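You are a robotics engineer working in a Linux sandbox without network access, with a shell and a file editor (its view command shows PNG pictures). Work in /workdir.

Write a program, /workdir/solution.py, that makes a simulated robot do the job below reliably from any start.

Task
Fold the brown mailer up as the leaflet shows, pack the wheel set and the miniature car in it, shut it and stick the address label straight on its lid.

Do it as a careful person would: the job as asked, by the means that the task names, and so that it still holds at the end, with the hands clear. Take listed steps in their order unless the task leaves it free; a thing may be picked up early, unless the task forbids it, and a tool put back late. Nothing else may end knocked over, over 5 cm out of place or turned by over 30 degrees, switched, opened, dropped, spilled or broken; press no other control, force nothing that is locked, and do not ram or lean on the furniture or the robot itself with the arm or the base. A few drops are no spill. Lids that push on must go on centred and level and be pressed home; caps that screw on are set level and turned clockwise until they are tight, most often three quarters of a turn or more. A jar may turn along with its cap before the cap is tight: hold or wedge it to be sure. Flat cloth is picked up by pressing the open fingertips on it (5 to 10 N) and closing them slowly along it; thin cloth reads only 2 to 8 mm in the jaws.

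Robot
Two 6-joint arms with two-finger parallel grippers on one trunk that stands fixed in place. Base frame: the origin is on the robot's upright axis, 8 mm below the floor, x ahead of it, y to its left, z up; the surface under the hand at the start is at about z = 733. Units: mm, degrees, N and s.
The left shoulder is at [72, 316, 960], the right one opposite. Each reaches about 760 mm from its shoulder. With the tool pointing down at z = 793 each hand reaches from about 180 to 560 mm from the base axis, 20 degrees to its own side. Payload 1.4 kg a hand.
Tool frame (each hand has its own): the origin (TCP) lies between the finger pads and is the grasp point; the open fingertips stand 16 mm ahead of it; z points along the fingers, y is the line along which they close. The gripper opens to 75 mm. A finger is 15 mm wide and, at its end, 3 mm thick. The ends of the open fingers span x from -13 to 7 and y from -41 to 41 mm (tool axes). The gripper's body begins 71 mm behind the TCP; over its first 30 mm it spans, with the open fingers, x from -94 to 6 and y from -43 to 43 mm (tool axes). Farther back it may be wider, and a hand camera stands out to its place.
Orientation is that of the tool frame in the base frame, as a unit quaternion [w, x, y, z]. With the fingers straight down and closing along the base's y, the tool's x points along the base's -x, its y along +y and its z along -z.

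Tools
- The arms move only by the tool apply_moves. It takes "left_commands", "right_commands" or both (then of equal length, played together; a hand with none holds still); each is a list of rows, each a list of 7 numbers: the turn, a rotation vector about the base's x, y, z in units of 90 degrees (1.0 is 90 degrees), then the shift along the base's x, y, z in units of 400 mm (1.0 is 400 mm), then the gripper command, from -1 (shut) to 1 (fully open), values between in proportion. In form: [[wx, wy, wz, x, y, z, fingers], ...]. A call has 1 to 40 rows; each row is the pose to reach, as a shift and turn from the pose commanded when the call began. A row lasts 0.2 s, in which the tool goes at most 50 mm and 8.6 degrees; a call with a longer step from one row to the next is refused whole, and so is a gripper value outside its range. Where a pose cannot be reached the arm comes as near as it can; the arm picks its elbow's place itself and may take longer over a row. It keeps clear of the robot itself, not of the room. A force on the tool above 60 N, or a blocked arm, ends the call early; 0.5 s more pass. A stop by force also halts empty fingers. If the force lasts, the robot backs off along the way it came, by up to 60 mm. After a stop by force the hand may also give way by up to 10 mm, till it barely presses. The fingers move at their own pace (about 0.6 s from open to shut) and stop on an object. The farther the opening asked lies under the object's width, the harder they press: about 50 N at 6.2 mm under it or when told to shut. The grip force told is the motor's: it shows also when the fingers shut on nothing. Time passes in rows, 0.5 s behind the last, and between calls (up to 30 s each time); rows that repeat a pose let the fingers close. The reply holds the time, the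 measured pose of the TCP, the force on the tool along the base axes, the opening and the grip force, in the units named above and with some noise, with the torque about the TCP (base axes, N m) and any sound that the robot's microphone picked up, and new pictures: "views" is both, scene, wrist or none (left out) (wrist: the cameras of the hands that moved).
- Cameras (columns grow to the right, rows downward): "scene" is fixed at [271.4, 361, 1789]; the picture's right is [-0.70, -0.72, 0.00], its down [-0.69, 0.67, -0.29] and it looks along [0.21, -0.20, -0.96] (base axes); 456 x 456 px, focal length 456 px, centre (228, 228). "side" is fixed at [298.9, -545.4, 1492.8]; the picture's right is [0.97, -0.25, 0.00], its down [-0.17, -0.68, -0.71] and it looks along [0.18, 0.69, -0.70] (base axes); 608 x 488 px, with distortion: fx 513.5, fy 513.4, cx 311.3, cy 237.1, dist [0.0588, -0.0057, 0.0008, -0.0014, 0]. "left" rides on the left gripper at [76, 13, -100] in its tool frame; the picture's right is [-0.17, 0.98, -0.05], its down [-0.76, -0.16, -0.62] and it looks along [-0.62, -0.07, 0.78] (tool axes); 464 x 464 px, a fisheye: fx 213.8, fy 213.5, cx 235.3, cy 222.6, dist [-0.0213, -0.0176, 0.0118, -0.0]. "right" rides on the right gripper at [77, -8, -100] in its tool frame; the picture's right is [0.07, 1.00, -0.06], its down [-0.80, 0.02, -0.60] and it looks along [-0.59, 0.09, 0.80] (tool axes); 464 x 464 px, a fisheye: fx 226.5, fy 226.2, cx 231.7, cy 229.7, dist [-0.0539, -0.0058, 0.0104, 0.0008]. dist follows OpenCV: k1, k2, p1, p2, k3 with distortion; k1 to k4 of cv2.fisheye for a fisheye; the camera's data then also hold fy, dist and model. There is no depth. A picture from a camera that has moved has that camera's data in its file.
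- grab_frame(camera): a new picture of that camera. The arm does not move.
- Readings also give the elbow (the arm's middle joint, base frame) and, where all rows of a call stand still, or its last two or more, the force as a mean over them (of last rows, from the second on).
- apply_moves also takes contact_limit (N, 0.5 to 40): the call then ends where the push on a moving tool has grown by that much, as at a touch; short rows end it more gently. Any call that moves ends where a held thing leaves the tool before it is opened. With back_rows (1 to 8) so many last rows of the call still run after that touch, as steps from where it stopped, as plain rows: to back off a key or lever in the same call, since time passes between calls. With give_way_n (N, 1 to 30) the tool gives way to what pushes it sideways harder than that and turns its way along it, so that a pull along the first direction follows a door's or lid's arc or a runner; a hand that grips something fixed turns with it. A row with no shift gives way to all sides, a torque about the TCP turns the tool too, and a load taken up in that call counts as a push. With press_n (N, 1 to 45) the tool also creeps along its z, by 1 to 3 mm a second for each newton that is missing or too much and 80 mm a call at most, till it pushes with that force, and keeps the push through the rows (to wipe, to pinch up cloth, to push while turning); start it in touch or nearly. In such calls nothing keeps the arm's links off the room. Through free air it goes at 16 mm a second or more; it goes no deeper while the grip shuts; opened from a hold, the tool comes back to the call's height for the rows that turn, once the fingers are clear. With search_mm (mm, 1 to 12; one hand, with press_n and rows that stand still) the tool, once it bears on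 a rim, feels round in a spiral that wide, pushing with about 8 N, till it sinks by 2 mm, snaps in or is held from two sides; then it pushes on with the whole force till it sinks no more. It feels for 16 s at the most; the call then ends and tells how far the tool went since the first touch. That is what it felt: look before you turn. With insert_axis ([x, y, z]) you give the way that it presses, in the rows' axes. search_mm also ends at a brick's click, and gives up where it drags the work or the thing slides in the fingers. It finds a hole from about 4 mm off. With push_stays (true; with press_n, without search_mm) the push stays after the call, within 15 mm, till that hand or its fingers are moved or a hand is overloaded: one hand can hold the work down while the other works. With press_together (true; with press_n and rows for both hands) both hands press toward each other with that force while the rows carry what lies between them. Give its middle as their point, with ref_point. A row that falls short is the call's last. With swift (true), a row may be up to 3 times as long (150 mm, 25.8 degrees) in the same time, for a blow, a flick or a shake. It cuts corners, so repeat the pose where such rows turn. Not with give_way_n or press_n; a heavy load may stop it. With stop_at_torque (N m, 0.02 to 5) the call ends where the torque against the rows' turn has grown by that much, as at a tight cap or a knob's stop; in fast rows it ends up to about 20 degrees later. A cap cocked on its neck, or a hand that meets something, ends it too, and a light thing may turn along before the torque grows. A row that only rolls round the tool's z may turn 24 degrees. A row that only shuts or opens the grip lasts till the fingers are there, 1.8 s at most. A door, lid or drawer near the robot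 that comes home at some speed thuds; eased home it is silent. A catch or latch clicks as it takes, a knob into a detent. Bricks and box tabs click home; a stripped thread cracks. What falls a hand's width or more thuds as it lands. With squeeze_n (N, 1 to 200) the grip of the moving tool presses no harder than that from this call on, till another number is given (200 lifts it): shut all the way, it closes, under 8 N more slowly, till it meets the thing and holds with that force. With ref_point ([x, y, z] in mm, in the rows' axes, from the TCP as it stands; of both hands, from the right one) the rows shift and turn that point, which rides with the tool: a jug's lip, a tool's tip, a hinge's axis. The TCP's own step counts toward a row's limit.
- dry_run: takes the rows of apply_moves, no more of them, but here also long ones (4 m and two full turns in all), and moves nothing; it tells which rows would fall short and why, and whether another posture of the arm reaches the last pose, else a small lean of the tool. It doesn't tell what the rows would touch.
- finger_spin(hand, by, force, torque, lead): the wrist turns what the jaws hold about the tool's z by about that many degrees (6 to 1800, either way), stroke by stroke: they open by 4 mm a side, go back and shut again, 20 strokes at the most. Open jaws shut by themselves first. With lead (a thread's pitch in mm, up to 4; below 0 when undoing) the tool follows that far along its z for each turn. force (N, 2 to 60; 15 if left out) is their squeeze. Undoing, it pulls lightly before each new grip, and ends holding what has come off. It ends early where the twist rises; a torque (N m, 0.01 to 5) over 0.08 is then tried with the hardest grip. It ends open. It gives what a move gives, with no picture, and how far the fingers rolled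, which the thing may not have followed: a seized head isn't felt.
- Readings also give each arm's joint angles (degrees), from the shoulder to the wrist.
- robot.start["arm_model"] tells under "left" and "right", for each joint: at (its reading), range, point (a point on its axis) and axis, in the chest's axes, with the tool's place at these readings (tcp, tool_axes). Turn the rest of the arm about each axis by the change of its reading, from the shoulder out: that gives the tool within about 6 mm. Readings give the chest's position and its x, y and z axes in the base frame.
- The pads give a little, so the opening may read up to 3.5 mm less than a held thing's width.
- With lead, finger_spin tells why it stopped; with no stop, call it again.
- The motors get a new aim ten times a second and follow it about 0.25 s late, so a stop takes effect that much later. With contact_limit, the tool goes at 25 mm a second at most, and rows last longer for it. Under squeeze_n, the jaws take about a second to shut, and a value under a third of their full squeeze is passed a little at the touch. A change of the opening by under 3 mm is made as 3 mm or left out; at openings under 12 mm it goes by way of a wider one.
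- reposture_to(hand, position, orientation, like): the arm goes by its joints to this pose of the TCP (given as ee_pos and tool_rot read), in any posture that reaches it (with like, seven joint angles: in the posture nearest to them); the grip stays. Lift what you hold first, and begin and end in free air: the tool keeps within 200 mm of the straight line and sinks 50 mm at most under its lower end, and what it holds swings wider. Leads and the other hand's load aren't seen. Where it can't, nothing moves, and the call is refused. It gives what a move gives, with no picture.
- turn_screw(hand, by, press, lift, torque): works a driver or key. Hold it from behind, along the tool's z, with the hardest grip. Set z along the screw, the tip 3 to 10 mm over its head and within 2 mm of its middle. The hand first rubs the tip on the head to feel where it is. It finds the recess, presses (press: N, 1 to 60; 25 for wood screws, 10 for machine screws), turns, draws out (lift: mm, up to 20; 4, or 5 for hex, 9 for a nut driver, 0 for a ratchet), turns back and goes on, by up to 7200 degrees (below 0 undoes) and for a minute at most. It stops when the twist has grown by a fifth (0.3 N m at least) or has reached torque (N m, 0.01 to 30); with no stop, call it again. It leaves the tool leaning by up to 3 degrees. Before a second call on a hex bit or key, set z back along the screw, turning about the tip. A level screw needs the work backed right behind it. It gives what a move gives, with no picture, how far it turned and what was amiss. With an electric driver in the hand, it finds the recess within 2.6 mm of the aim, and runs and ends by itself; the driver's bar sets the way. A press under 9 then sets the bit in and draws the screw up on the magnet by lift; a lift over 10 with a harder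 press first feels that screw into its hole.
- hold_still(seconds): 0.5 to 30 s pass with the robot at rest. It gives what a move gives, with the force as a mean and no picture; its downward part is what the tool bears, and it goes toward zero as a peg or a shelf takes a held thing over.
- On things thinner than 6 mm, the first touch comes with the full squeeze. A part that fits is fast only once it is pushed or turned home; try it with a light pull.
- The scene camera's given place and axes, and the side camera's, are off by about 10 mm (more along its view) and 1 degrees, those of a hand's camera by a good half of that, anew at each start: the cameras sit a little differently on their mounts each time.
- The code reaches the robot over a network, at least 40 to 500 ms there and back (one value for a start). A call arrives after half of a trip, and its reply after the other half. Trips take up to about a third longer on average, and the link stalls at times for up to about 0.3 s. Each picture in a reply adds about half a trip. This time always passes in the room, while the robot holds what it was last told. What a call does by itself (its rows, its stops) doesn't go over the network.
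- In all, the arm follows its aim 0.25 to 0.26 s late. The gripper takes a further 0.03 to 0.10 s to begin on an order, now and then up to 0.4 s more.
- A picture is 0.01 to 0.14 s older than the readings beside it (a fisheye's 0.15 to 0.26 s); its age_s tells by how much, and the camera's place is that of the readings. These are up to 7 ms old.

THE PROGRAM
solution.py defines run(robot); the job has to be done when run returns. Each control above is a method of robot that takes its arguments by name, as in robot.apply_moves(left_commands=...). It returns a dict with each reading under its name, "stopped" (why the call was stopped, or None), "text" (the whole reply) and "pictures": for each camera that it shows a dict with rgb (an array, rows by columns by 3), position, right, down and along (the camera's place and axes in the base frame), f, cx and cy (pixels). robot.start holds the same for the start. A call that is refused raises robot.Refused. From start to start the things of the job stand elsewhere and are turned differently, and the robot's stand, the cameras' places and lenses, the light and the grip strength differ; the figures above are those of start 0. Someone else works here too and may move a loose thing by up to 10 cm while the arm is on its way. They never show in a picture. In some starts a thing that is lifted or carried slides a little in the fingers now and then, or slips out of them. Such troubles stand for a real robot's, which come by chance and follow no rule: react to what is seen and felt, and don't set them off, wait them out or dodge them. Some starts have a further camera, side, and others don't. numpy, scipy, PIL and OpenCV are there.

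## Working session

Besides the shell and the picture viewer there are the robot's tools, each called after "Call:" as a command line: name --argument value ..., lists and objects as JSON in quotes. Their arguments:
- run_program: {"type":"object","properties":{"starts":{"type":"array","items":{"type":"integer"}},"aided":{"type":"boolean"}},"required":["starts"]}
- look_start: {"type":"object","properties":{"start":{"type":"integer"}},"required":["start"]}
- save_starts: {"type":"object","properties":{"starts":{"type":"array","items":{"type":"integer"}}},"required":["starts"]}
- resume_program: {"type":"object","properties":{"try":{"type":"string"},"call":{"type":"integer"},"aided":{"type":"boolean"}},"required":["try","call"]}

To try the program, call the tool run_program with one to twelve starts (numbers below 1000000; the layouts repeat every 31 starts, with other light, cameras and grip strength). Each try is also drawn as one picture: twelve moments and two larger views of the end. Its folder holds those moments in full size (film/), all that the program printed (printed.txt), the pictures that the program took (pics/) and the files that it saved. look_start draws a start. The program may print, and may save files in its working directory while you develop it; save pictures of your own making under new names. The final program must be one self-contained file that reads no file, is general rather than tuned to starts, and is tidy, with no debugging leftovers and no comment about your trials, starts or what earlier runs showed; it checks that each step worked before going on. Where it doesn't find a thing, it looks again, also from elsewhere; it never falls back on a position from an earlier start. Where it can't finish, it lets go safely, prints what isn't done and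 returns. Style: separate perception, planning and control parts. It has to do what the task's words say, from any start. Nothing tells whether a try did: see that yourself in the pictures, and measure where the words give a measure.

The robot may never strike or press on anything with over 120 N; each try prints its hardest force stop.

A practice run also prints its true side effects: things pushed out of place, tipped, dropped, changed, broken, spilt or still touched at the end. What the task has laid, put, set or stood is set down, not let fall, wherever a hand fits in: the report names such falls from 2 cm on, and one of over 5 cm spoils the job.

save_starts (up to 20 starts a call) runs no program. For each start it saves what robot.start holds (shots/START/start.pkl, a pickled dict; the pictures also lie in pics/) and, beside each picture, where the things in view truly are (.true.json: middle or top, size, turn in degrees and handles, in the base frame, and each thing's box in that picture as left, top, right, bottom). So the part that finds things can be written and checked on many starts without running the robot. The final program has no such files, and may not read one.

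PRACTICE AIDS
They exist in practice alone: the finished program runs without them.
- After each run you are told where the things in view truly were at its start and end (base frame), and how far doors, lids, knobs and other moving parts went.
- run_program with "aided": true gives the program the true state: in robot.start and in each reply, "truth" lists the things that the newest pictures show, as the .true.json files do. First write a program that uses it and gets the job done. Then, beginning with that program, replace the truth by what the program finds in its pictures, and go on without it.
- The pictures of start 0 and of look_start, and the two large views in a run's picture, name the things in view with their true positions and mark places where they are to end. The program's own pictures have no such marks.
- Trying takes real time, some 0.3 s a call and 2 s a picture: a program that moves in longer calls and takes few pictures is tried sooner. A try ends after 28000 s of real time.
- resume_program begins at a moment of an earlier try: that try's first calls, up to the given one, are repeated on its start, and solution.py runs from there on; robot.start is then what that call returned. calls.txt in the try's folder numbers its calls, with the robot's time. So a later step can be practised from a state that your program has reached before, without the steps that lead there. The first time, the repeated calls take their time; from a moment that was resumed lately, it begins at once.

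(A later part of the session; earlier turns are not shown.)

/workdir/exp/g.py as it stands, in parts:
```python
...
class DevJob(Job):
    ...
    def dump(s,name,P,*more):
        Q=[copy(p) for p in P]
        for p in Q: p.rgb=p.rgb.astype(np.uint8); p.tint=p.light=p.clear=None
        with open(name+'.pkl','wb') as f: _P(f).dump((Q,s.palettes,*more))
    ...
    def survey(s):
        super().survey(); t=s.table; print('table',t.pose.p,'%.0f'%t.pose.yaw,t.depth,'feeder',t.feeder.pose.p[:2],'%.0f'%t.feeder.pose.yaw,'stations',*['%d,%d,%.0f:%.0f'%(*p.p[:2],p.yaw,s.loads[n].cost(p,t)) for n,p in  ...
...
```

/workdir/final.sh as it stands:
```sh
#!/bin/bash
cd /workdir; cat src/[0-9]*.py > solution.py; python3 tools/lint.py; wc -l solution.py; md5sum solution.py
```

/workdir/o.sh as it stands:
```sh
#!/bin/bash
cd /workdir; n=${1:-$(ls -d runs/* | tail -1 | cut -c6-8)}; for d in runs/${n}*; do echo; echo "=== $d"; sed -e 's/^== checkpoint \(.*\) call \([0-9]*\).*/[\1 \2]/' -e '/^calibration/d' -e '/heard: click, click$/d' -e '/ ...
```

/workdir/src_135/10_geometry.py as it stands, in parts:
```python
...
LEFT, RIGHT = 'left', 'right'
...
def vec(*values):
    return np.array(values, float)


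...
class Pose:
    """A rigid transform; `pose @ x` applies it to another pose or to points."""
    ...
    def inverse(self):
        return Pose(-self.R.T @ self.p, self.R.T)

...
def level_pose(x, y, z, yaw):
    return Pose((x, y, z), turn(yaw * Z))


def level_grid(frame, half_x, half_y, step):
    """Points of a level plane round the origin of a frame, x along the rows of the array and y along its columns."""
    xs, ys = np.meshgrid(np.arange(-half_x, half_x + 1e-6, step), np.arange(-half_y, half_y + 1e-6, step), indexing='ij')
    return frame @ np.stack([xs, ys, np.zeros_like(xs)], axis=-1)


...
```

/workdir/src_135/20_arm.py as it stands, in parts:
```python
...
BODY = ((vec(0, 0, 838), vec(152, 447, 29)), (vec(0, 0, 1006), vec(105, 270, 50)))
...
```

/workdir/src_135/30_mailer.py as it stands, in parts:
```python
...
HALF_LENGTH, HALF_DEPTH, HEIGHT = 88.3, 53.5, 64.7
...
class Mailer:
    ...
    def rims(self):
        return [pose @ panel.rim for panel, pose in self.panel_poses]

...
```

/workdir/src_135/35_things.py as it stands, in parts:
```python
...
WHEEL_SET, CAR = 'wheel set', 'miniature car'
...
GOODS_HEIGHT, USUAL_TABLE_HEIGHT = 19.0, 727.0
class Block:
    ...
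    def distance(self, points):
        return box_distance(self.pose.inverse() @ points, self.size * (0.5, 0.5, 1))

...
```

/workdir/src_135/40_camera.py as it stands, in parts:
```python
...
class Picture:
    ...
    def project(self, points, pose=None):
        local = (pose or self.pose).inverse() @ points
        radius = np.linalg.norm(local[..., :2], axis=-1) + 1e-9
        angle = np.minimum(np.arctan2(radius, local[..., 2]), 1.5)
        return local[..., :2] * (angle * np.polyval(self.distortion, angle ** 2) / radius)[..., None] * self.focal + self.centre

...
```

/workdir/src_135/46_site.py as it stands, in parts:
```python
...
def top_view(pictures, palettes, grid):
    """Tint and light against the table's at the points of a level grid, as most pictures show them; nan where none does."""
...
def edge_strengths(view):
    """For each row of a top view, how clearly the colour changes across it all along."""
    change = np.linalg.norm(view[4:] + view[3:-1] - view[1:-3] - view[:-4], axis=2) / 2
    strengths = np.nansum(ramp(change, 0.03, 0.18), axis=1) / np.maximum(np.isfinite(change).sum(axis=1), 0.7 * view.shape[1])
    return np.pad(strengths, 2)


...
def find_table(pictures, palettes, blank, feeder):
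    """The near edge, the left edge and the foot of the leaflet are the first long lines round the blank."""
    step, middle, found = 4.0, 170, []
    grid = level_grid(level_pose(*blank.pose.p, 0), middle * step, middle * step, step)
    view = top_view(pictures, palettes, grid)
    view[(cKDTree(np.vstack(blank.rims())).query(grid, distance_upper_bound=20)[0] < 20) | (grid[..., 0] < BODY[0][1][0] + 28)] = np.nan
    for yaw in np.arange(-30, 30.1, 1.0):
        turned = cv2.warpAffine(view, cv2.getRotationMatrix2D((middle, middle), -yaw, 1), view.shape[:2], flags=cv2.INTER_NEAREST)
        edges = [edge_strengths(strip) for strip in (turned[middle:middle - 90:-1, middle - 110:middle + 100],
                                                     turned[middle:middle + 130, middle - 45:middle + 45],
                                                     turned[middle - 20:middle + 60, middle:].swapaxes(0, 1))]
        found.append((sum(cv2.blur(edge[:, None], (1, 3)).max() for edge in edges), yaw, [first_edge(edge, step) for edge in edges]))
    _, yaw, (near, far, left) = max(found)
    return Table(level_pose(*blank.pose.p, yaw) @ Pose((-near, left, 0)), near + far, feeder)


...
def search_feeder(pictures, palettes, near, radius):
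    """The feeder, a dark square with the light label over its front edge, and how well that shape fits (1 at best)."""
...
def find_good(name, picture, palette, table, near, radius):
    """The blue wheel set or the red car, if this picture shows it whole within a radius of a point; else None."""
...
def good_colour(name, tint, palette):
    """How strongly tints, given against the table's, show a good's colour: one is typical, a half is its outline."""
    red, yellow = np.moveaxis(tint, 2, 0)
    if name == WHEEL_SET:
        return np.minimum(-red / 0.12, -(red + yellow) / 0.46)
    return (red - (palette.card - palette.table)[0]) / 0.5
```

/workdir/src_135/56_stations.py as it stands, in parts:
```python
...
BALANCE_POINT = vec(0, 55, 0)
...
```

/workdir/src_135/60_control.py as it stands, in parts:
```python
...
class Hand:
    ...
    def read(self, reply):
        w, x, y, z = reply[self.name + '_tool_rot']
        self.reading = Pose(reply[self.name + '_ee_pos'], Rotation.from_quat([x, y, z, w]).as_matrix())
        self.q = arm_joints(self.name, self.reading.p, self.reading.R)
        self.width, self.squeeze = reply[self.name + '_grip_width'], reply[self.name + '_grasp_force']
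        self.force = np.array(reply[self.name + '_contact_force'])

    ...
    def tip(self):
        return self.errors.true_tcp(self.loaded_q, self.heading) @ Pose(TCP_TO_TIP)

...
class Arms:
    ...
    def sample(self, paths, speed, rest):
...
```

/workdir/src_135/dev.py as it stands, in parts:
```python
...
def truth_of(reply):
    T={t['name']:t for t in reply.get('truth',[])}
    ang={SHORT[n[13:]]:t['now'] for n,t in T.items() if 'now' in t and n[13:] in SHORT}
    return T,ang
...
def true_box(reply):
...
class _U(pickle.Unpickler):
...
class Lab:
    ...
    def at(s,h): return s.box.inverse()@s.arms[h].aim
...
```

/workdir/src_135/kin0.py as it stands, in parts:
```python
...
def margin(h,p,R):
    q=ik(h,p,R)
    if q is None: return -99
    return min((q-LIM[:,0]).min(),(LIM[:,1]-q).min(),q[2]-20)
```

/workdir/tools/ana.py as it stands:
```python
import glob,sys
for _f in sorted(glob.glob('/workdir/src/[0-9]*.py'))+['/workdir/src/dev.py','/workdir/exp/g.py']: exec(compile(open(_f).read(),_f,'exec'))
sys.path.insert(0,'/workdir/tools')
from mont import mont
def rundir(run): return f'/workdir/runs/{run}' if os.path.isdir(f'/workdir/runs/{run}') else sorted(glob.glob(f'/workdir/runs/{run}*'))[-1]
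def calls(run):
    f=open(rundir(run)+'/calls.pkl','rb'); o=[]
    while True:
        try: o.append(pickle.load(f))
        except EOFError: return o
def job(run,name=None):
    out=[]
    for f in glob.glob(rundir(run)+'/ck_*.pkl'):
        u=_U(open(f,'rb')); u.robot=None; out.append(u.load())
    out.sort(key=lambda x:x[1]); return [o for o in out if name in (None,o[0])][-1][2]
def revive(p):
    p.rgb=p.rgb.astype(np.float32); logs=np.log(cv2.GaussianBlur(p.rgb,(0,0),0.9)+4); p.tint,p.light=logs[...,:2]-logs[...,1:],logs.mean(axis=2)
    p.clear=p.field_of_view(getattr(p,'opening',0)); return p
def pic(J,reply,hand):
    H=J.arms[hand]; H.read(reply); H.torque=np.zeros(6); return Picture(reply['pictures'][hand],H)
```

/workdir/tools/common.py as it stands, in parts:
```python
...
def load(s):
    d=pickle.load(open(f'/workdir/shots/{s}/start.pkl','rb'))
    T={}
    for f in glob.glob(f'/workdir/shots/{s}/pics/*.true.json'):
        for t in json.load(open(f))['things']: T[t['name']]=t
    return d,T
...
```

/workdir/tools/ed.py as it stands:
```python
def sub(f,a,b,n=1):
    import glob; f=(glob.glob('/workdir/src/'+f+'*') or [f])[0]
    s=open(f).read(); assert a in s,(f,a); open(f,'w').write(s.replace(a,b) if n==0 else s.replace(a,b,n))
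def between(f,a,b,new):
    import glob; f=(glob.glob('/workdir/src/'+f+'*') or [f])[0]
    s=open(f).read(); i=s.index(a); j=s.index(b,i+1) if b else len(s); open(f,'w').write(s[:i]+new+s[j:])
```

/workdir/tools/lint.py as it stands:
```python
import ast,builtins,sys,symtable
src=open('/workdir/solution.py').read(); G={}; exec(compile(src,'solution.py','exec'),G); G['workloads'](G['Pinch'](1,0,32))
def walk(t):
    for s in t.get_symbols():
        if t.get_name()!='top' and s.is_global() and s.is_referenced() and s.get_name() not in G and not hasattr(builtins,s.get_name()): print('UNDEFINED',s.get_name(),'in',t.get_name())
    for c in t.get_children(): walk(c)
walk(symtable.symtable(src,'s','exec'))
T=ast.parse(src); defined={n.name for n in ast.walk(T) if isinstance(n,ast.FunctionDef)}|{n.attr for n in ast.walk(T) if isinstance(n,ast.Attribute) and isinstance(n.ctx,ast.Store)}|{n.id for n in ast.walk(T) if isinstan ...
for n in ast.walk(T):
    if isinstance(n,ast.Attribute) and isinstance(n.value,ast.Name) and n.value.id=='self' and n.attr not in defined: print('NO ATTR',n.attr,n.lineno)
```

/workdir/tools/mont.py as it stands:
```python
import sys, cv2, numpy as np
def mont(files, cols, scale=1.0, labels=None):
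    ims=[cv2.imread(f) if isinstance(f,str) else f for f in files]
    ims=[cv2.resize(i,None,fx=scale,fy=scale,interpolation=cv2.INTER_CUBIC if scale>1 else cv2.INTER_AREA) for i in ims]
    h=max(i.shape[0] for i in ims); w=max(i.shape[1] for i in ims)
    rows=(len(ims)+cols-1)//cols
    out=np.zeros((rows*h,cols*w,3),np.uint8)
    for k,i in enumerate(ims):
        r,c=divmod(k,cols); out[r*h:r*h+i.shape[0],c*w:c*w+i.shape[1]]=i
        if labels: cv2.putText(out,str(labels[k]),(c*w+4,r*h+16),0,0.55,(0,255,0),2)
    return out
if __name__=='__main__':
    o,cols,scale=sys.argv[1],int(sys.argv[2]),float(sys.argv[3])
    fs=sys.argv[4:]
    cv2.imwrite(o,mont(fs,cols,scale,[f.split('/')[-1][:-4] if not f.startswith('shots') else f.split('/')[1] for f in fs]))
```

Call:
run_program --starts '[311]' --aided true

```text
start 311: the program ran to its end; ended at 95 s after 26 calls; force stops 0; side effects: none; picture: runs/137_start311/film.png
truly, at the start (base frame, mm): brown mailer middle [363.0, 183.0, 727.0], turned 138.0 degrees; wheel set middle [241.0, 414.0, 734.0], turned 87.0 degrees; brown mailer inside top [360.0, 180.0, 729.0], turned 138.0 degrees; miniature car middle [379.0, 397.0, 735.0], turned -36.0 degrees; address label middle [514.0, -137.0, 801.0], turned -84.0 degrees; brown mailer lid middle [249.0, 59.0, 727.0], turned to -0.0 degrees (shut 90.0, open 0.0); brown mailer tuck flap middle [195.0, 0.0, 727.0], turned to -0.0 degrees (shut 90.0, open 0.0); brown mailer left lid wing middle [323.0, -9.0, 727.0], turned to 0.0 degrees (shut 90.0, open 0.0); brown mailer right front ear middle [339.0, 318.0, 727.0], turned to -0.0 degrees (shut 90.0, open 0.0); brown mailer right inner wall middle [223.0, 311.0, 727.0], turned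 to 0.0 degrees (shut 90.0, open 0.0); brown mailer right wall top middle [248.0, 288.0, 727.0], turned to 0.0 degrees (shut 90.0, open 0.0); brown mailer back wall middle [305.0, 121.0, 727.0], turned to -0.0 degrees (shut 90.0, open 0.0); brown mailer right outer wall middle [274.0, 264.0, 727.0], turned to -0.0 degrees (shut 90.0, open 0.0); brown mailer right lid wing middle [175.0, 127.0, 727.0], turned to 0.0 degrees (shut 90.0, open 0.0); brown mailer left back ear middle [386.0, 48.0, 727.0], turned to 0.0 degrees (shut 90.0, open 0.0); brown mailer right back ear middle [226.0, 195.0, 727.0], turned to 0.0 degrees (shut 90.0, open 0.0)
truly, at the end (base frame, mm): brown mailer middle [363.0, 183.0, 727.0], turned 138.0 degrees; wheel set middle [241.0, 414.0, 734.0], turned 87.0 degrees; brown mailer inside top [360.0, 180.0, 729.0], turned 138.0 degrees; miniature car middle [379.0, 397.0, 735.0], turned -36.0 degrees; address label middle [514.0, -137.0, 801.0], turned -84.0 degrees; brown mailer left wall top middle [477.0, 79.0, 727.0], turned to 0.0 degrees (shut 90.0, open 0.0); brown mailer left outer wall middle [451.0, 102.0, 727.0], turned to -0.0 degrees (shut 90.0, open 0.0); brown mailer left inner wall middle [502.0, 56.0, 727.0], turned to 0.0 degrees (shut 90.0, open 0.0); brown mailer left back ear middle [386.0, 48.0, 727.0], turned to 0.0 degrees (shut 90.0, open 0.0); brown mailer left front ear middle [499.0, 172.0, 727.0], turned to -0.0 degrees (shut 90.0, open 0.0); brown mailer left lid wing middle [323.0, -9.0, 727.0], turned to 0.0 degrees (shut 90.0, open 0.0); brown mailer back wall middle [305.0, 121.0, 727.0], turned to -0.0 degrees (shut 90.0, open 0.0); brown mailer front wall middle [420.0, 246.0, 727.0], turned to 0.0 degrees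 (shut 90.0, open 0.0); label feeder middle [557.0, -133.0, 763.0], turned -84.0 degrees; leaflet middle [735.0, 129.0, 858.0], turned -76.0 degrees; brown mailer lid middle [249.0, 59.0, 727.0], turned to -0.0 degrees (shut 90.0, open 0.0)
truly, parts that move: brown mailer lid turns from 90 (shut) to 0 (open) degrees: -0 at the start, -0 to -0 on the way, -0 at the end; brown mailer tuck flap turns from 90 (shut) to 0 (open) degrees: -0 at the start, -0 to -0 on the way, -0 at the end; brown mailer left lid wing turns from 90 (shut) to 0 (open) degrees: 0 at the start, 0 to 0 on the way, 0 at the end; brown mailer right front ear turns from 90 (shut) to 0 (open) degrees: -0 at the start, -0 to -0 on the way, -0 at the end; brown mailer right inner wall turns from 90 (shut) to 0 (open) degrees: 0 at the start, 0 to 0 on the way, 0 at the end; brown mailer right wall top turns from 90 (shut) to 0 (open) degrees: 0 at the start, 0 to 0 on the way, 0 at the end; brown mailer back wall turns from 90 (shut) to 0 (open) degrees: -0 at the start, -0 to -0 on the way, -0 at the end; brown mailer right outer wall turns from 90 (shut) to 0 (open) degrees: -0 at the start, -0 to -0 on the way, -0 at the end
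```

```bash
cd /workdir && ./final.sh; ./o.sh | cut -c1-250; ls runs/137*
```

```text
2536 solution.py
99b8389c3e7f2efb8773233d43cbe9b9  solution.py

=== runs/137_start311
locate_good | locate_good | tries | <run_path>.Failure: the wheel set was not found
calls.pkl
calls.txt
film
film.png
out.txt
pics
printed.txt
solution.py
survey.pkl
```

```bash
cd /workdir && python3 tools/mont.py v/a.png 4 0.7 runs/137_start311/pics/{030,032,035}_left.png runs/136_start312/pics/{403,404,406,423,424}_left.png 2>&1 | tail -1; cat > /tmp/f.py <<'E'
exec(open('/workdir/tools/ana.py').read())
u=_U(open('/workdir/runs/137_start311/survey.pkl','rb')); u.robot=None; P,pal,M=u.load(); P=[revive(p) for p in P]
feeder=search_feeder(P,pal,M.pose.p+(60,-350,0),320)[0]; t=find_table(P,pal,M,feeder); print(t.pose.p,t.pose.yaw,t.depth,M.pose.p,pal[LEFT].table,pal[LEFT].card)
c=vec(241,414,0)+(M.pose.p-(363,183,0)); print(c,t.margin(c)); ims=[]
for p in P:
    if p.hand!=LEFT: continue
    grid=level_grid(level_pose(c[0],c[1],c[2]+13,0),120,120,1.5); tint=p.at(p.tint-pal[LEFT].table,grid); seen=(p.at(p.clear,grid)>.99)&(t.margin(grid)>-25)
    bare=seen&(np.abs(tint).max(axis=2)<.14); col=seen*good_colour(WHEEL_SET,tint-np.median(tint[bare],axis=0),pal[LEFT])
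    ims.append(np.vstack([p.at(p.rgb,grid)[...,::-1],np.dstack([np.clip(col*100,0,255)]*2+[np.where(seen,np.clip(col*100,0,255),90)])]).astype(np.uint8)); print(np.percentile(col[65:95,60:100],[25,50,75]).round(2),find_good(WHEEL_SET,p,pal[LEFT],t,c,250))
cv2.imwrite('/workdir/v/b.png',mont(ims,7,1.1))
E
python3 /tmp/f.py
```

```text
[217.7 570.2 729. ] 14.0 308.0 [362.9 185.9 729. ] [0.  0.2] [0.2 0.5]
[240.9 416.9 729. ] -14.492120722148286
[0.  0.4 1.2] None
[0.  0.  0.1] None
[0.  0.  1.4] None
[0. 0. 0.] None
[nan nan nan] None
[0. 0. 0.] None
[0.  0.5 1.4] None
numpy/_core/fromnumeric.py:3860: RuntimeWarning: Mean of empty slice.
  return _methods._mean(a, axis=axis, dtype=dtype,
numpy/_core/_methods.py:136: RuntimeWarning: invalid value encountered in divide
  ret = um.true_divide(
/tmp/f.py:9: RuntimeWarning: invalid value encountered in cast
  ims.append(np.vstack([p.at(p.rgb,grid)[...,::-1],np.dstack([np.clip(col*100,0,255)]*2+[np.where(seen,np.clip(col*100,0,255),90)])]).astype(np.uint8)); print(np.percentile(col[65:95,60:100],[25,50,75]).round(2),find_good(WHEEL_SET,p,pal[LEFT],t,c,250))
```

View /workdir/v/a.png

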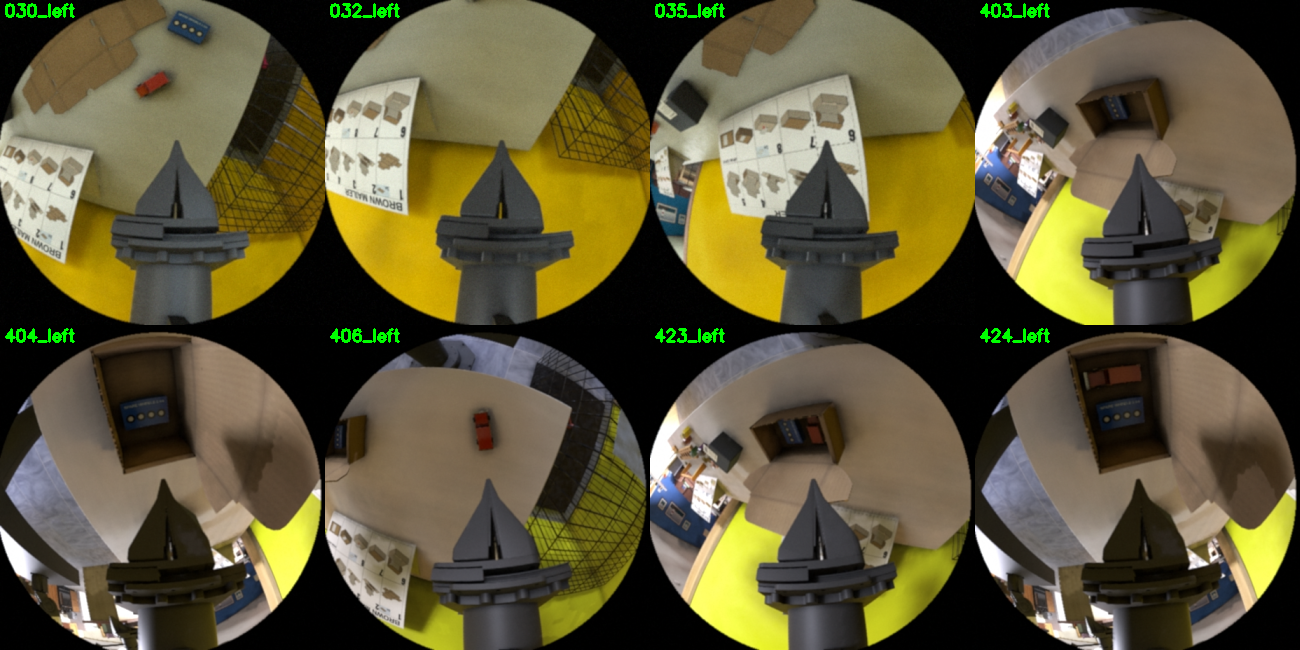

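View /workdir/v/b.png

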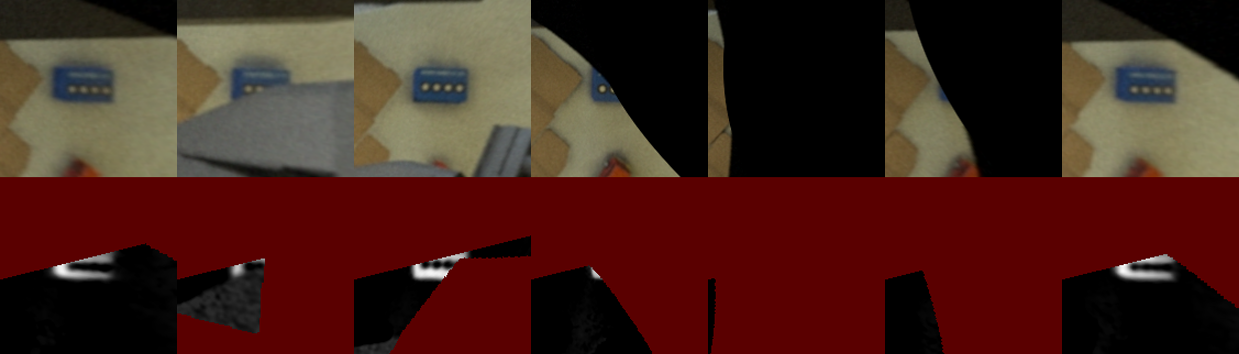

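```bash
cd /workdir && sed -n 1,93p src/40_camera.py | sed -n '/class Picture/,$p'; grep -n "^BODY" -A3 src/20_arm.py; cat > /tmp/f2.py <<'E'
exec(open('/workdir/tools/ana.py').read())
u=_U(open('/workdir/runs/137_start311/survey.pkl','rb')); u.robot=None; P,pal,blank=u.load(); P=[revive(p) for p in P]
step, middle = 4.0, 170
grid = level_grid(level_pose(*blank.pose.p, 0), middle * step, middle * step, step)
view = top_view(P, pal, grid)
view[(cKDTree(np.vstack(blank.rims())).query(grid, distance_upper_bound=20)[0] < 20) | (grid[..., 0] < BODY[0][1][0] + 28)] = np.nan
turned = cv2.warpAffine(view, cv2.getRotationMatrix2D((middle, middle), -14, 1), view.shape[:2], flags=cv2.INTER_NEAREST)
strip=turned[middle:middle - 90:-1, middle - 110:middle + 100]
print((100*edge_strengths(strip)).round().astype(int)); print(np.isfinite(strip[...,0]).sum(axis=1))
im=np.nan_to_num(np.clip(128+turned[...,::-1]*(100,200,200),0,255)).astype(np.uint8)
f=['/workdir/runs/136_start312/pics/%d_left.png'%n for n in (428,429,430)]
cv2.imwrite('/workdir/v/b.png',mont([im]+[cv2.resize(cv2.imread(x),(341,341)) for x in f],4,1))
E
python3 /tmp/f2.py
```

```text
class Picture:
    """A picture of a hand's fisheye camera."""

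    def __init__(self, data, hand):
        self.hand, self.posture = hand.name, Posture(data, hand)
        self.pose = self.posture.camera_pose(hand.errors)
        self.focal, self.centre = vec(data['f'], data.get('fy', data['f'])), vec(data['cx'], data['cy']) - 0.5
        self.distortion = np.r_[data['dist'][::-1], 1]
        self.rgb = np.asarray(data['rgb'], np.float32)
        logs = np.log(cv2.GaussianBlur(self.rgb, (0, 0), 0.9) + 4)
        self.tint, self.light = logs[..., :2] - logs[..., 1:], logs.mean(axis=2)
        self.clear = self.field_of_view(hand.width)

    def field_of_view(self, opening):
        """The pixels inside the lens's circle that the gripper leaves free."""
        field = cv2.circle(np.zeros(self.light.shape, np.uint8), self.centre.astype(int), int(0.47 * len(self.light)), 1, -1)
        hull = gripper_hull(opening + 4)
        for part in (hull[:, 2] >= -55, hull[:, 2] <= -55):
            pixels = self.project(hull[part] + TCP_TO_TIP + 3 * Z, self.posture.mount)
            cv2.fillConvexPoly(field, cv2.convexHull(pixels.astype(np.int32)), 0)
        return field > 0

    def project(self, points, pose=None):
        local = (pose or self.pose).inverse() @ points
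        radius = np.linalg.norm(local[..., :2], axis=-1) + 1e-9
        angle = np.minimum(np.arctan2(radius, local[..., 2]), 1.5)
        return local[..., :2] * (angle * np.polyval(self.distortion, angle ** 2) / radius)[..., None] * self.focal + self.centre

    def at(self, image, points):
        """What an image of this picture's size shows at these points of the room."""
        return sample(image, self.project(points))

    def silhouette(self, rims):
        mask = np.zeros(self.light.shape, np.uint8)
        pixels = np.round(16 * self.project(np.vstack(rims))).astype(np.int32)
        for outline in np.split(pixels, np.cumsum([len(rim) for rim in rims])[:-1]):
            cv2.fillPoly(mask, [outline], 1, shift=4)
        return mask


def sample(image, pixels):
    grid = pixels.astype(np.float32).reshape(len(pixels), -1, 2)
    return cv2.remap(np.asarray(image, np.float32), grid, None, cv2.INTER_LINEAR).reshape(pixels.shape[:-1] + image.shape[2:])


def ramp(values, zero, one):
    return np.clip((values - zero) / (one - zero), 0, 1)


class Palette:
    """The colours of the card and of the table, as one camera shows them."""

    def __init__(self, picture, blank):
        inside = picture.silhouette(blank.rims())
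        around = (cv2.dilate(inside, np.ones((41, 41))) > cv2.dilate(inside, np.ones((13, 13)))) & picture.clear
        around &= picture.light > np.median(picture.light[around])
        self.table = np.median(picture.tint[around], axis=0)
        card = (cv2.erode(inside, np.ones((9, 9))) > 0) & picture.clear
        card &= picture.tint.sum(axis=2) >= min(self.table.sum() + 0.2, picture.tint[card].sum(axis=1).max())
        self.card = np.median(picture.tint[card], axis=0)

    def hues(self, picture):
        """Each pixel's tint as its share of the way from table to card, and as its step aside (yellow over zero)."""
        axis = (self.card - self.table) / np.sum((self.card - self.table) ** 2)
        return (picture.tint - self.table) @ axis, (picture.tint - self.table) @ (-axis[1], axis[0])

    def card_and_ground(self, picture):
        """How surely each pixel shows card, and how surely it shows what lies behind; a gripper is neither."""
        brown, aside = self.hues(picture)
        card = ramp(brown, 0.35, 0.65) * ramp(np.abs(aside) / np.maximum(brown, 1), 0.5, 0.3) * picture.clear
        level = np.percentile(picture.light[card > 0.9], 75) if (card > 0.9).any() else 0
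        return card, (1 - card) * ramp(picture.light, level - 0.25, level) * picture.clear

    def table_light(self, picture):
        pale = picture.clear & (np.abs(picture.tint - self.table).max(axis=2) < 0.12)
        return np.percentile(picture.light[pale if pale.sum() > 500 else picture.clear], 50)
16:BODY = ((vec(0, 0, 838), vec(152, 447, 29)), (vec(0, 0, 1006), vec(105, 270, 50)))
17-OPEN = 75.0
18-CAMERA_HULL = np.array([(92, y, z) for y in (-28, 28) for z in (-108, -150)], float)
19-
[ 0  0  1  1  3  7 10 13 15 17 18 19 21 21 20 19 19 17 13 11 11 13 14 12 11 11 10  7  4  1  0  0  0  0  0  1  1  0  0  0  0  1  0  0  0  0  0  0  0  1  0  0  0  3 11 18 21 24 24 17  7  3  1  0  1  1  1  1  3  4  3  1  0
  0  0  0  0  0  0  0  0  0  0  0  0  0  0  0  0  0]
[146 148 152 151 149 145 144 144 145 145 142 138 135 132 128 123 121 116 118 117 122 120 125 122 115 109 111 108 101  98  99 102  99  99  92  87  85  84  84  84  81  77  72  71  71  70  68  66  64  63  62  63  64  63
  65  62  61  63  65  62  58  54  50  46  42  38  34  30  26  22  18  14  10   6   2   0   0   0   0   0   0   0   0   0   0   0   0   0   0   0]
```

View /workdir/v/b.png

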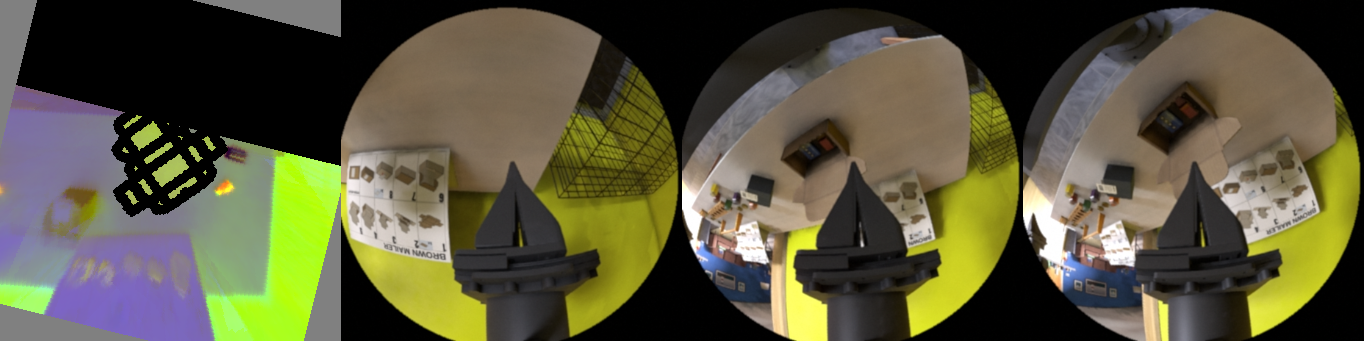

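```bash
cd /workdir && nproc && python3 - <<'E'
exec(open('tools/ed.py').read())
sub('46_','''    view[(cKDTree(np.vstack(blank.rims())).query(grid, distance_upper_bound=20)[0] < 20) | (grid[..., 0] < BODY[0][1][0] + 28)] = np.nan
''','''    by_the_rim = cKDTree(np.vstack(blank.rims())).query(grid, distance_upper_bound=20)[0] < 20
    view[by_the_rim | (feeder.distance(grid) < FM) | (grid[..., 0] < BODY[0][1][0] + 28)] = np.nan
''')
E
cat > /tmp/f3.py <<'E'
import os; os.environ['OMP_NUM_THREADS']=os.environ['OPENBLAS_NUM_THREADS']='1'
exec(open('/workdir/tools/ana.py').read())
cv2.setNumThreads(0)
from multiprocessing import Pool
def one(f):
    global FM
    u=_U(open(f,'rb')); u.robot=None; P,pal,M=u.load(); P=[revive(p) for p in P]
    feeder=search_feeder(P,pal,M.pose.p+(60,-350,0),320)[0]; o=[]
    for FM in (-1000,35):
        t=find_table(P,pal,M,feeder); l=t.pose.inverse()@(M.pose@BALANCE_POINT); o.append((t.pose.yaw,l[0],t.depth-l[0],-l[1]))
    o=np.array(o).round().astype(int); return f.split('/')[-2].split('t')[-1]+':'+(str(o[0])+'->'+str(o[1]) if np.abs(o[0]-o[1]).max()>8 else str(o[0][1]))
fs=sorted(glob.glob('/workdir/runs/1[1-3]*/survey.pkl'))[-36:]
with Pool(os.cpu_count()) as p: print(*p.map(one,fs))
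E
cat > /tmp/f4.py <<'E'
import os; os.environ['OMP_NUM_THREADS']=os.environ['OPENBLAS_NUM_THREADS']='1'
exec(open('/workdir/tools/ana.py').read())
out=[]
for d in sorted(glob.glob('/workdir/runs/1[23]*/calls.pkl')):
    run=d.split('/')[-2]
    if run[:3] not in ('128','132'): continue
    try: J=job(run,'pack')
    except Exception: continue
    C=calls(run); ck={}
    for f in glob.glob(rundir(run)+'/ck_*.pkl'):
        u=_U(open(f,'rb')); u.robot=None; o=u.load(); ck[o[0]]=o[1]
    for n in range(ck['roll_right_wall'],ck['pack']+1):
        name,kw,r=C[n]
        if 'left' not in r.get('pictures',{}) or 'left_ee_pos' not in r or 'brown mailer' not in truth_of(r)[0]: continue
        p=pic(J,r,LEFT); box=J.W@true_box(r); box.p[2]=J.table_height
        if np.linalg.norm(box.inverse()@J.arms[LEFT].tip.p-(55,-15,135))>15: continue
        T=truth_of(r)[0]; ins=[k in T and np.abs(box.inverse()@(J.W@T[k]['centre']))[:2].max()<70 for k in (WHEEL_SET,CAR)]
        grid=box@level_grid(Pose(GOODS_HEIGHT*Z),HALF_LENGTH-8,HALF_DEPTH,2.0)
        out.append((run[9:],ins,p.at(p.rgb,grid),p.at(p.tint,grid),p.at(p.clear,grid),J.palettes[LEFT].table,J.palettes[LEFT].card))
pickle.dump(out,open('/tmp/inside.pkl','wb')); print(len(out))
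E
(time python3 /tmp/f3.py) 2>&1 | grep -v '^$\|user\|sys' & (time python3 /tmp/f4.py) 2>&1 | grep -v '^$\|user\|sys'; wait
python3 - <<'E'
import pickle,numpy as np,cv2
np.set_printoptions(precision=2,suppress=True)
D=pickle.load(open('/tmp/inside.pkl','rb')); R={}
for run,ins,rgb,t,clear,tab,card in D:
    k=lambda a: np.sort((a*clear).ravel())[-75]
    old=(t[...,0]-card[0])/.5; m=np.median(t[clear>.9],axis=0); d=t-m
    R.setdefault(run,[]).append('%s old %.2f rel %.2f r-y %.2f'%('CAR' if ins[1] else 'no ',k(old),k(d[...,0]),k(np.minimum(d[...,0],d[...,0]-d[...,1]))))
for k,v in R.items(): print(k,' | '.join(v[-3:]))
def T(f):
    rgb=cv2.imread(f)[...,::-1].astype(np.float32); l=np.log(cv2.GaussianBlur(rgb,(0,0),.9)+4); return rgb,l[...,:2]-l[...,1:]
rgb,t=T('/workdir/runs/136_start312/pics/424_left.png')
for n,(x,y) in dict(car=(215,70),car2=(175,76),floor=(214,171),floor2=(200,100),table=(100,150)).items(): print(n,rgb[y-2:y+3,x-2:x+3].mean((0,1)),t[y-2:y+3,x-2:x+3].mean((0,1)))
E
```

```text
2
43
real	0m8.194s
181:149 210:170 211:198 212:157 213:175 214:190 215:172 216:142 218:27 200:173 201:162 202:162 203:117 204:151 205:221 206:226 207:269 211:198 216:142 220:181 301:[ 18  98 258 532]->[  4 194 226 530] 304:202 305:149 221:157 222:222 223:220 224:226 225:235 226:220 227:195 228:205 229:227 230:173 301:[ 18 102 258 532]->[  3 191 225 529] 305:149 311:3
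real	0m37.608s
220 no  old 0.64 rel 0.27 r-y 0.06 | no  old 0.61 rel 0.29 r-y 0.02 | CAR old 1.32 rel 0.59 r-y 0.59
304 no  old 0.71 rel 0.29 r-y 0.20 | no  old 0.70 rel 0.30 r-y 0.23 | CAR old 2.07 rel 0.91 r-y 0.91
305 no  old 0.56 rel 0.23 r-y 0.12 | no  old 0.54 rel 0.24 r-y 0.13 | CAR old 1.21 rel 0.54 r-y 0.54
221 no  old 0.53 rel 0.21 r-y 0.12 | no  old 0.52 rel 0.22 r-y 0.12 | CAR old 1.39 rel 0.63 r-y 0.58
222 no  old 0.68 rel 0.28 r-y 0.17 | no  old 0.68 rel 0.29 r-y 0.20 | CAR old 1.40 rel 0.62 r-y 0.62
223 no  old 0.64 rel 0.26 r-y 0.15 | no  old 0.58 rel 0.26 r-y 0.13 | CAR old 1.12 rel 0.48 r-y 0.48
224 no  old 0.60 rel 0.27 r-y 0.12 | no  old 0.63 rel 0.30 r-y 0.12 | CAR old 1.52 rel 0.69 r-y 0.69
225 no  old 0.60 rel 0.25 r-y 0.16 | no  old 0.60 rel 0.28 r-y 0.20 | CAR old 1.50 rel 0.68 r-y 0.68
226 no  old 0.67 rel 0.27 r-y 0.24 | no  old 0.56 rel 0.26 r-y 0.14 | CAR old 1.37 rel 0.61 r-y 0.51
227 no  old 0.64 rel 0.26 r-y 0.18 | no  old 0.64 rel 0.28 r-y 0.19 | CAR old 1.45 rel 0.60 r-y 0.60
228 no  old 0.48 rel 0.19 r-y 0.02 | no  old 0.47 rel 0.21 r-y 0.04 | CAR old 1.13 rel 0.50 r-y 0.50
229 no  old 0.58 rel 0.21 r-y 0.09 | no  old 0.50 rel 0.22 r-y 0.06 | CAR old 1.39 rel 0.64 r-y 0.63
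230 no  old 0.64 rel 0.28 r-y 0.05 | no  old 0.60 rel 0.29 r-y 0.06 | CAR old 1.29 rel 0.58 r-y 0.58
car [73.24 35.92 18.4 ] [0.66 0.58]
car2 [52.68 27.24 17.08] [0.6  0.39]
floor [21.68 12.48  2.48] [0.44 0.92]
floor2 [21.4  14.44  5.84] [0.32 0.63]
table [110.56 100.28  89.32] [0.09 0.11]
```

```bash
cd /workdir && python3 - <<'E'
exec(open('tools/ed.py').read())
sub('46_','feeder.distance(grid) < FM','feeder.distance(grid) < 35')
sub('46_','''    step, middle, found = 4.0, 170, []
    grid = level_grid(level_pose(*blank.pose.p, 0), middle * step, middle * step, step)''','''    step, middle, found = 4.0, 170, []
    grid = level_grid(level_pose(*blank.pose.p, 0), middle * step, middle * step, step)''')
sub('46_','''        found.append((sum(''','''        balance = level_pose(*blank.pose.p, yaw).inverse() @ (blank.pose @ BALANCE_POINT)
        edges = [edge * (step * np.arange(len(edge)) > balance @ outward + BM) for edge, outward in zip(edges, (-X, X, Y))]
        found.append((sum(''')
sub('46_','''are the first long lines round the blank."""''','''are the first long lines round the part of the table that bears the blank."""''')
E
sed -i 's/global FM/global BM/; s/for FM in (-1000,35)/for BM in (-1000,90)/' /tmp/f3.py
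cat > /tmp/f5.py <<'E'
exec(open('/workdir/tools/ana.py').read())
import json
J=job('132_start227','pack'); C=calls('132_start227')
for n in range(295,340):
    r=C[n][2]
    if 'left' in r.get('pictures',{}) and 'left_ee_pos' in r:
        p=pic(J,r,LEFT); box=J.W@true_box(r)
        if np.linalg.norm(box.inverse()@J.arms[LEFT].tip.p-(55,-15,135))<15: break
px=p.project(box@level_grid(Pose(GOODS_HEIGHT*Z),HALF_LENGTH-8,HALF_DEPTH-8,2.0))
def stat(rgb,clear=1):
    r,g,b=np.moveaxis(cv2.blur(rgb,(4,4)),2,0); hue=(r-g)/np.maximum(r-np.minimum(g,b),12); hue=hue-np.median(hue[hue>.15]); return np.sort((hue*clear).ravel())[-75]
R={}
for run,ins,rgb,t,clear,tab,card in pickle.load(open('/tmp/inside.pkl','rb')): R.setdefault(run,[]).append('%s%.2f'%('C'*int(ins[1]),stat(rgb,clear)))
ref=json.load(open('/workdir/runs/136_start312/pics/424_left.json')); ims=[]
for f in sorted(glob.glob('/workdir/runs/136*/pics/[345]*_left.json')+glob.glob('/workdir/runs/127*/pics/[345]*_left.json')):
    j=json.load(open(f))
    if all(abs(j[k][2]-ref[k][2])<.1 and np.dot(j[k],ref[k])>.85 for k in ('right','down','along')) and abs(j['position'][2]-ref['position'][2])<30:
        rgb=sample(cv2.imread(f[:-4]+'png')[...,::-1],px); R.setdefault(f.split('/')[3][9:],[]).append('%.2f'%stat(rgb)); ims.append(np.clip(rgb[...,::-1]*2,0,255).astype(np.uint8))
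print(*['%s: %s |'%(k,' '.join(v)) for k,v in R.items()]); cv2.imwrite('/workdir/v/b.png',mont(ims,12,1))
print([ (t['yaw'],t['centre']) for c in calls('133') for t in c[2].get('truth',[]) if t['name']=='leaflet'][:1])
E
python3 /tmp/f3.py & python3 /tmp/f5.py; wait
```

```text
220: 0.09 0.07 C0.37 | 304: 0.16 0.13 C0.45 | 305: 0.11 0.11 C0.35 0.11 0.11 C0.35 0.05 0.05 0.37 | 221: 0.12 0.12 C0.41 | 222: 0.13 0.14 C0.32 | 223: 0.15 0.16 C0.49 | 224: 0.12 0.11 C0.40 | 225: 0.11 0.11 C0.50 | 226: 0.15 0.12 C0.27 | 227: 0.13 0.12 C0.36 | 228: 0.06 0.06 0.05 C0.34 | 229: 0.09 0.08 C0.41 | 230: 0.11 0.10 C0.33 | 300: 0.06 0.11 0.26 | 303: 0.09 0.08 0.36 | 306: 0.07 0.06 0.37 | 308: 0.05 0.05 0.47 | 309: 0.24 | 310: 0.07 0.06 0.38 | 312: 0.08 0.08 0.25 | 313: 0.07 0.07 0.47 | 314: 0.08 0.07 0.32 | 315: 0.10 0.13 0.46 | 317: 0.10 0.14 0.33 | 318: 0.11 0.10 0.34 | 319: 0.11 0.11 0.10 0.43 |
[(-72.0, [774.0, 189.0, 865.0])]
181:149 210:170 211:198 212:157 213:175 214:190 215:172 216:142 218:[ 13  27 305 440]->[ 13 175 305 440] 200:173 201:162 202:162 203:117 204:151 205:221 206:226 207:269 211:198 216:142 220:181 301:194 304:202 305:149 221:157 222:222 223:220 224:226 225:235 226:220 227:195 228:205 229:227 230:173 301:191 305:149 311:[ 14   3 305 439]->[ 14 183 305 439]
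```

View /workdir/v/b.png

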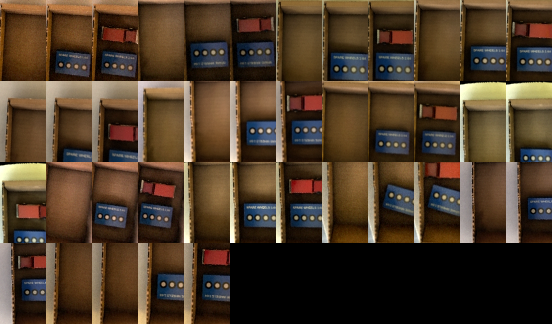

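```bash
cd /workdir && python3 - <<'E'
exec(open('tools/ed.py').read())
sub('46_','''    by_the_rim = cKDTree(np.vstack(blank.rims())).query(grid, distance_upper_bound=20)[0] < 20
    view[by_the_rim | (feeder.distance(grid) < 35) | (grid[..., 0] < BODY[0][1][0] + 28)] = np.nan
''','''    view[(cKDTree(np.vstack(blank.rims())).query(grid, distance_upper_bound=20)[0] < 20) | (grid[..., 0] < BODY[0][1][0] + 28)] = np.nan
''')
sub('/tmp/f5.py','''hue=hue-np.median(hue[hue>.15]); return np.sort((hue*clear).ravel())[-75]''','''red=np.log((r+4)/(g+4)); w=r>b; return np.sort((np.minimum((hue-np.median(hue[w]))/.15,(red-np.median(red[w]))/.2)*clear).ravel())[-75]''')
sub('/tmp/f3.py','(-1000,90)','(-1000,70)')
E
python3 /tmp/f3.py & python3 /tmp/f5.py; wait
```

```text
220: 0.59 0.45 C2.47 | 304: 1.05 0.85 C3.02 | 305: 0.74 0.76 C2.35 0.74 0.74 C2.38 0.22 0.23 2.41 | 221: 0.81 0.78 C2.73 | 222: 0.82 0.91 C2.11 | 223: 0.34 0.16 C2.24 | 224: 0.80 0.76 C2.70 | 225: 0.73 0.73 C2.91 | 226: 1.01 0.81 C1.78 | 227: 0.80 0.80 C2.36 | 228: 0.31 0.32 0.24 C2.21 | 229: 0.59 0.46 C2.70 | 230: 0.73 0.65 C2.22 | 300: 0.42 0.57 1.75 | 303: 0.18 0.18 2.23 | 306: 0.38 0.35 2.35 | 308: 0.29 0.31 3.17 | 309: 0.05 | 310: 0.23 0.34 2.48 | 312: 0.13 0.28 1.59 | 313: 0.24 0.32 3.15 | 314: 0.26 0.33 1.90 | 315: 0.68 0.88 3.09 | 317: 0.68 0.91 2.16 | 318: 0.76 0.68 2.20 | 319: 0.72 0.71 0.64 2.85 |
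[(-72.0, [774.0, 189.0, 865.0])]
181:149 210:170 211:198 212:157 213:175 214:190 215:172 216:142 218:[ 13  27 305 440]->[ 13 175 305 440] 200:173 201:162 202:162 203:117 204:151 205:221 206:226 207:269 211:198 216:142 220:181 301:98 304:202 305:149 221:157 222:222 223:220 224:226 225:235 226:220 227:195 228:205 229:227 230:173 301:102 305:149 311:[ 14   3 305 439]->[ 14 183 305 439]
```

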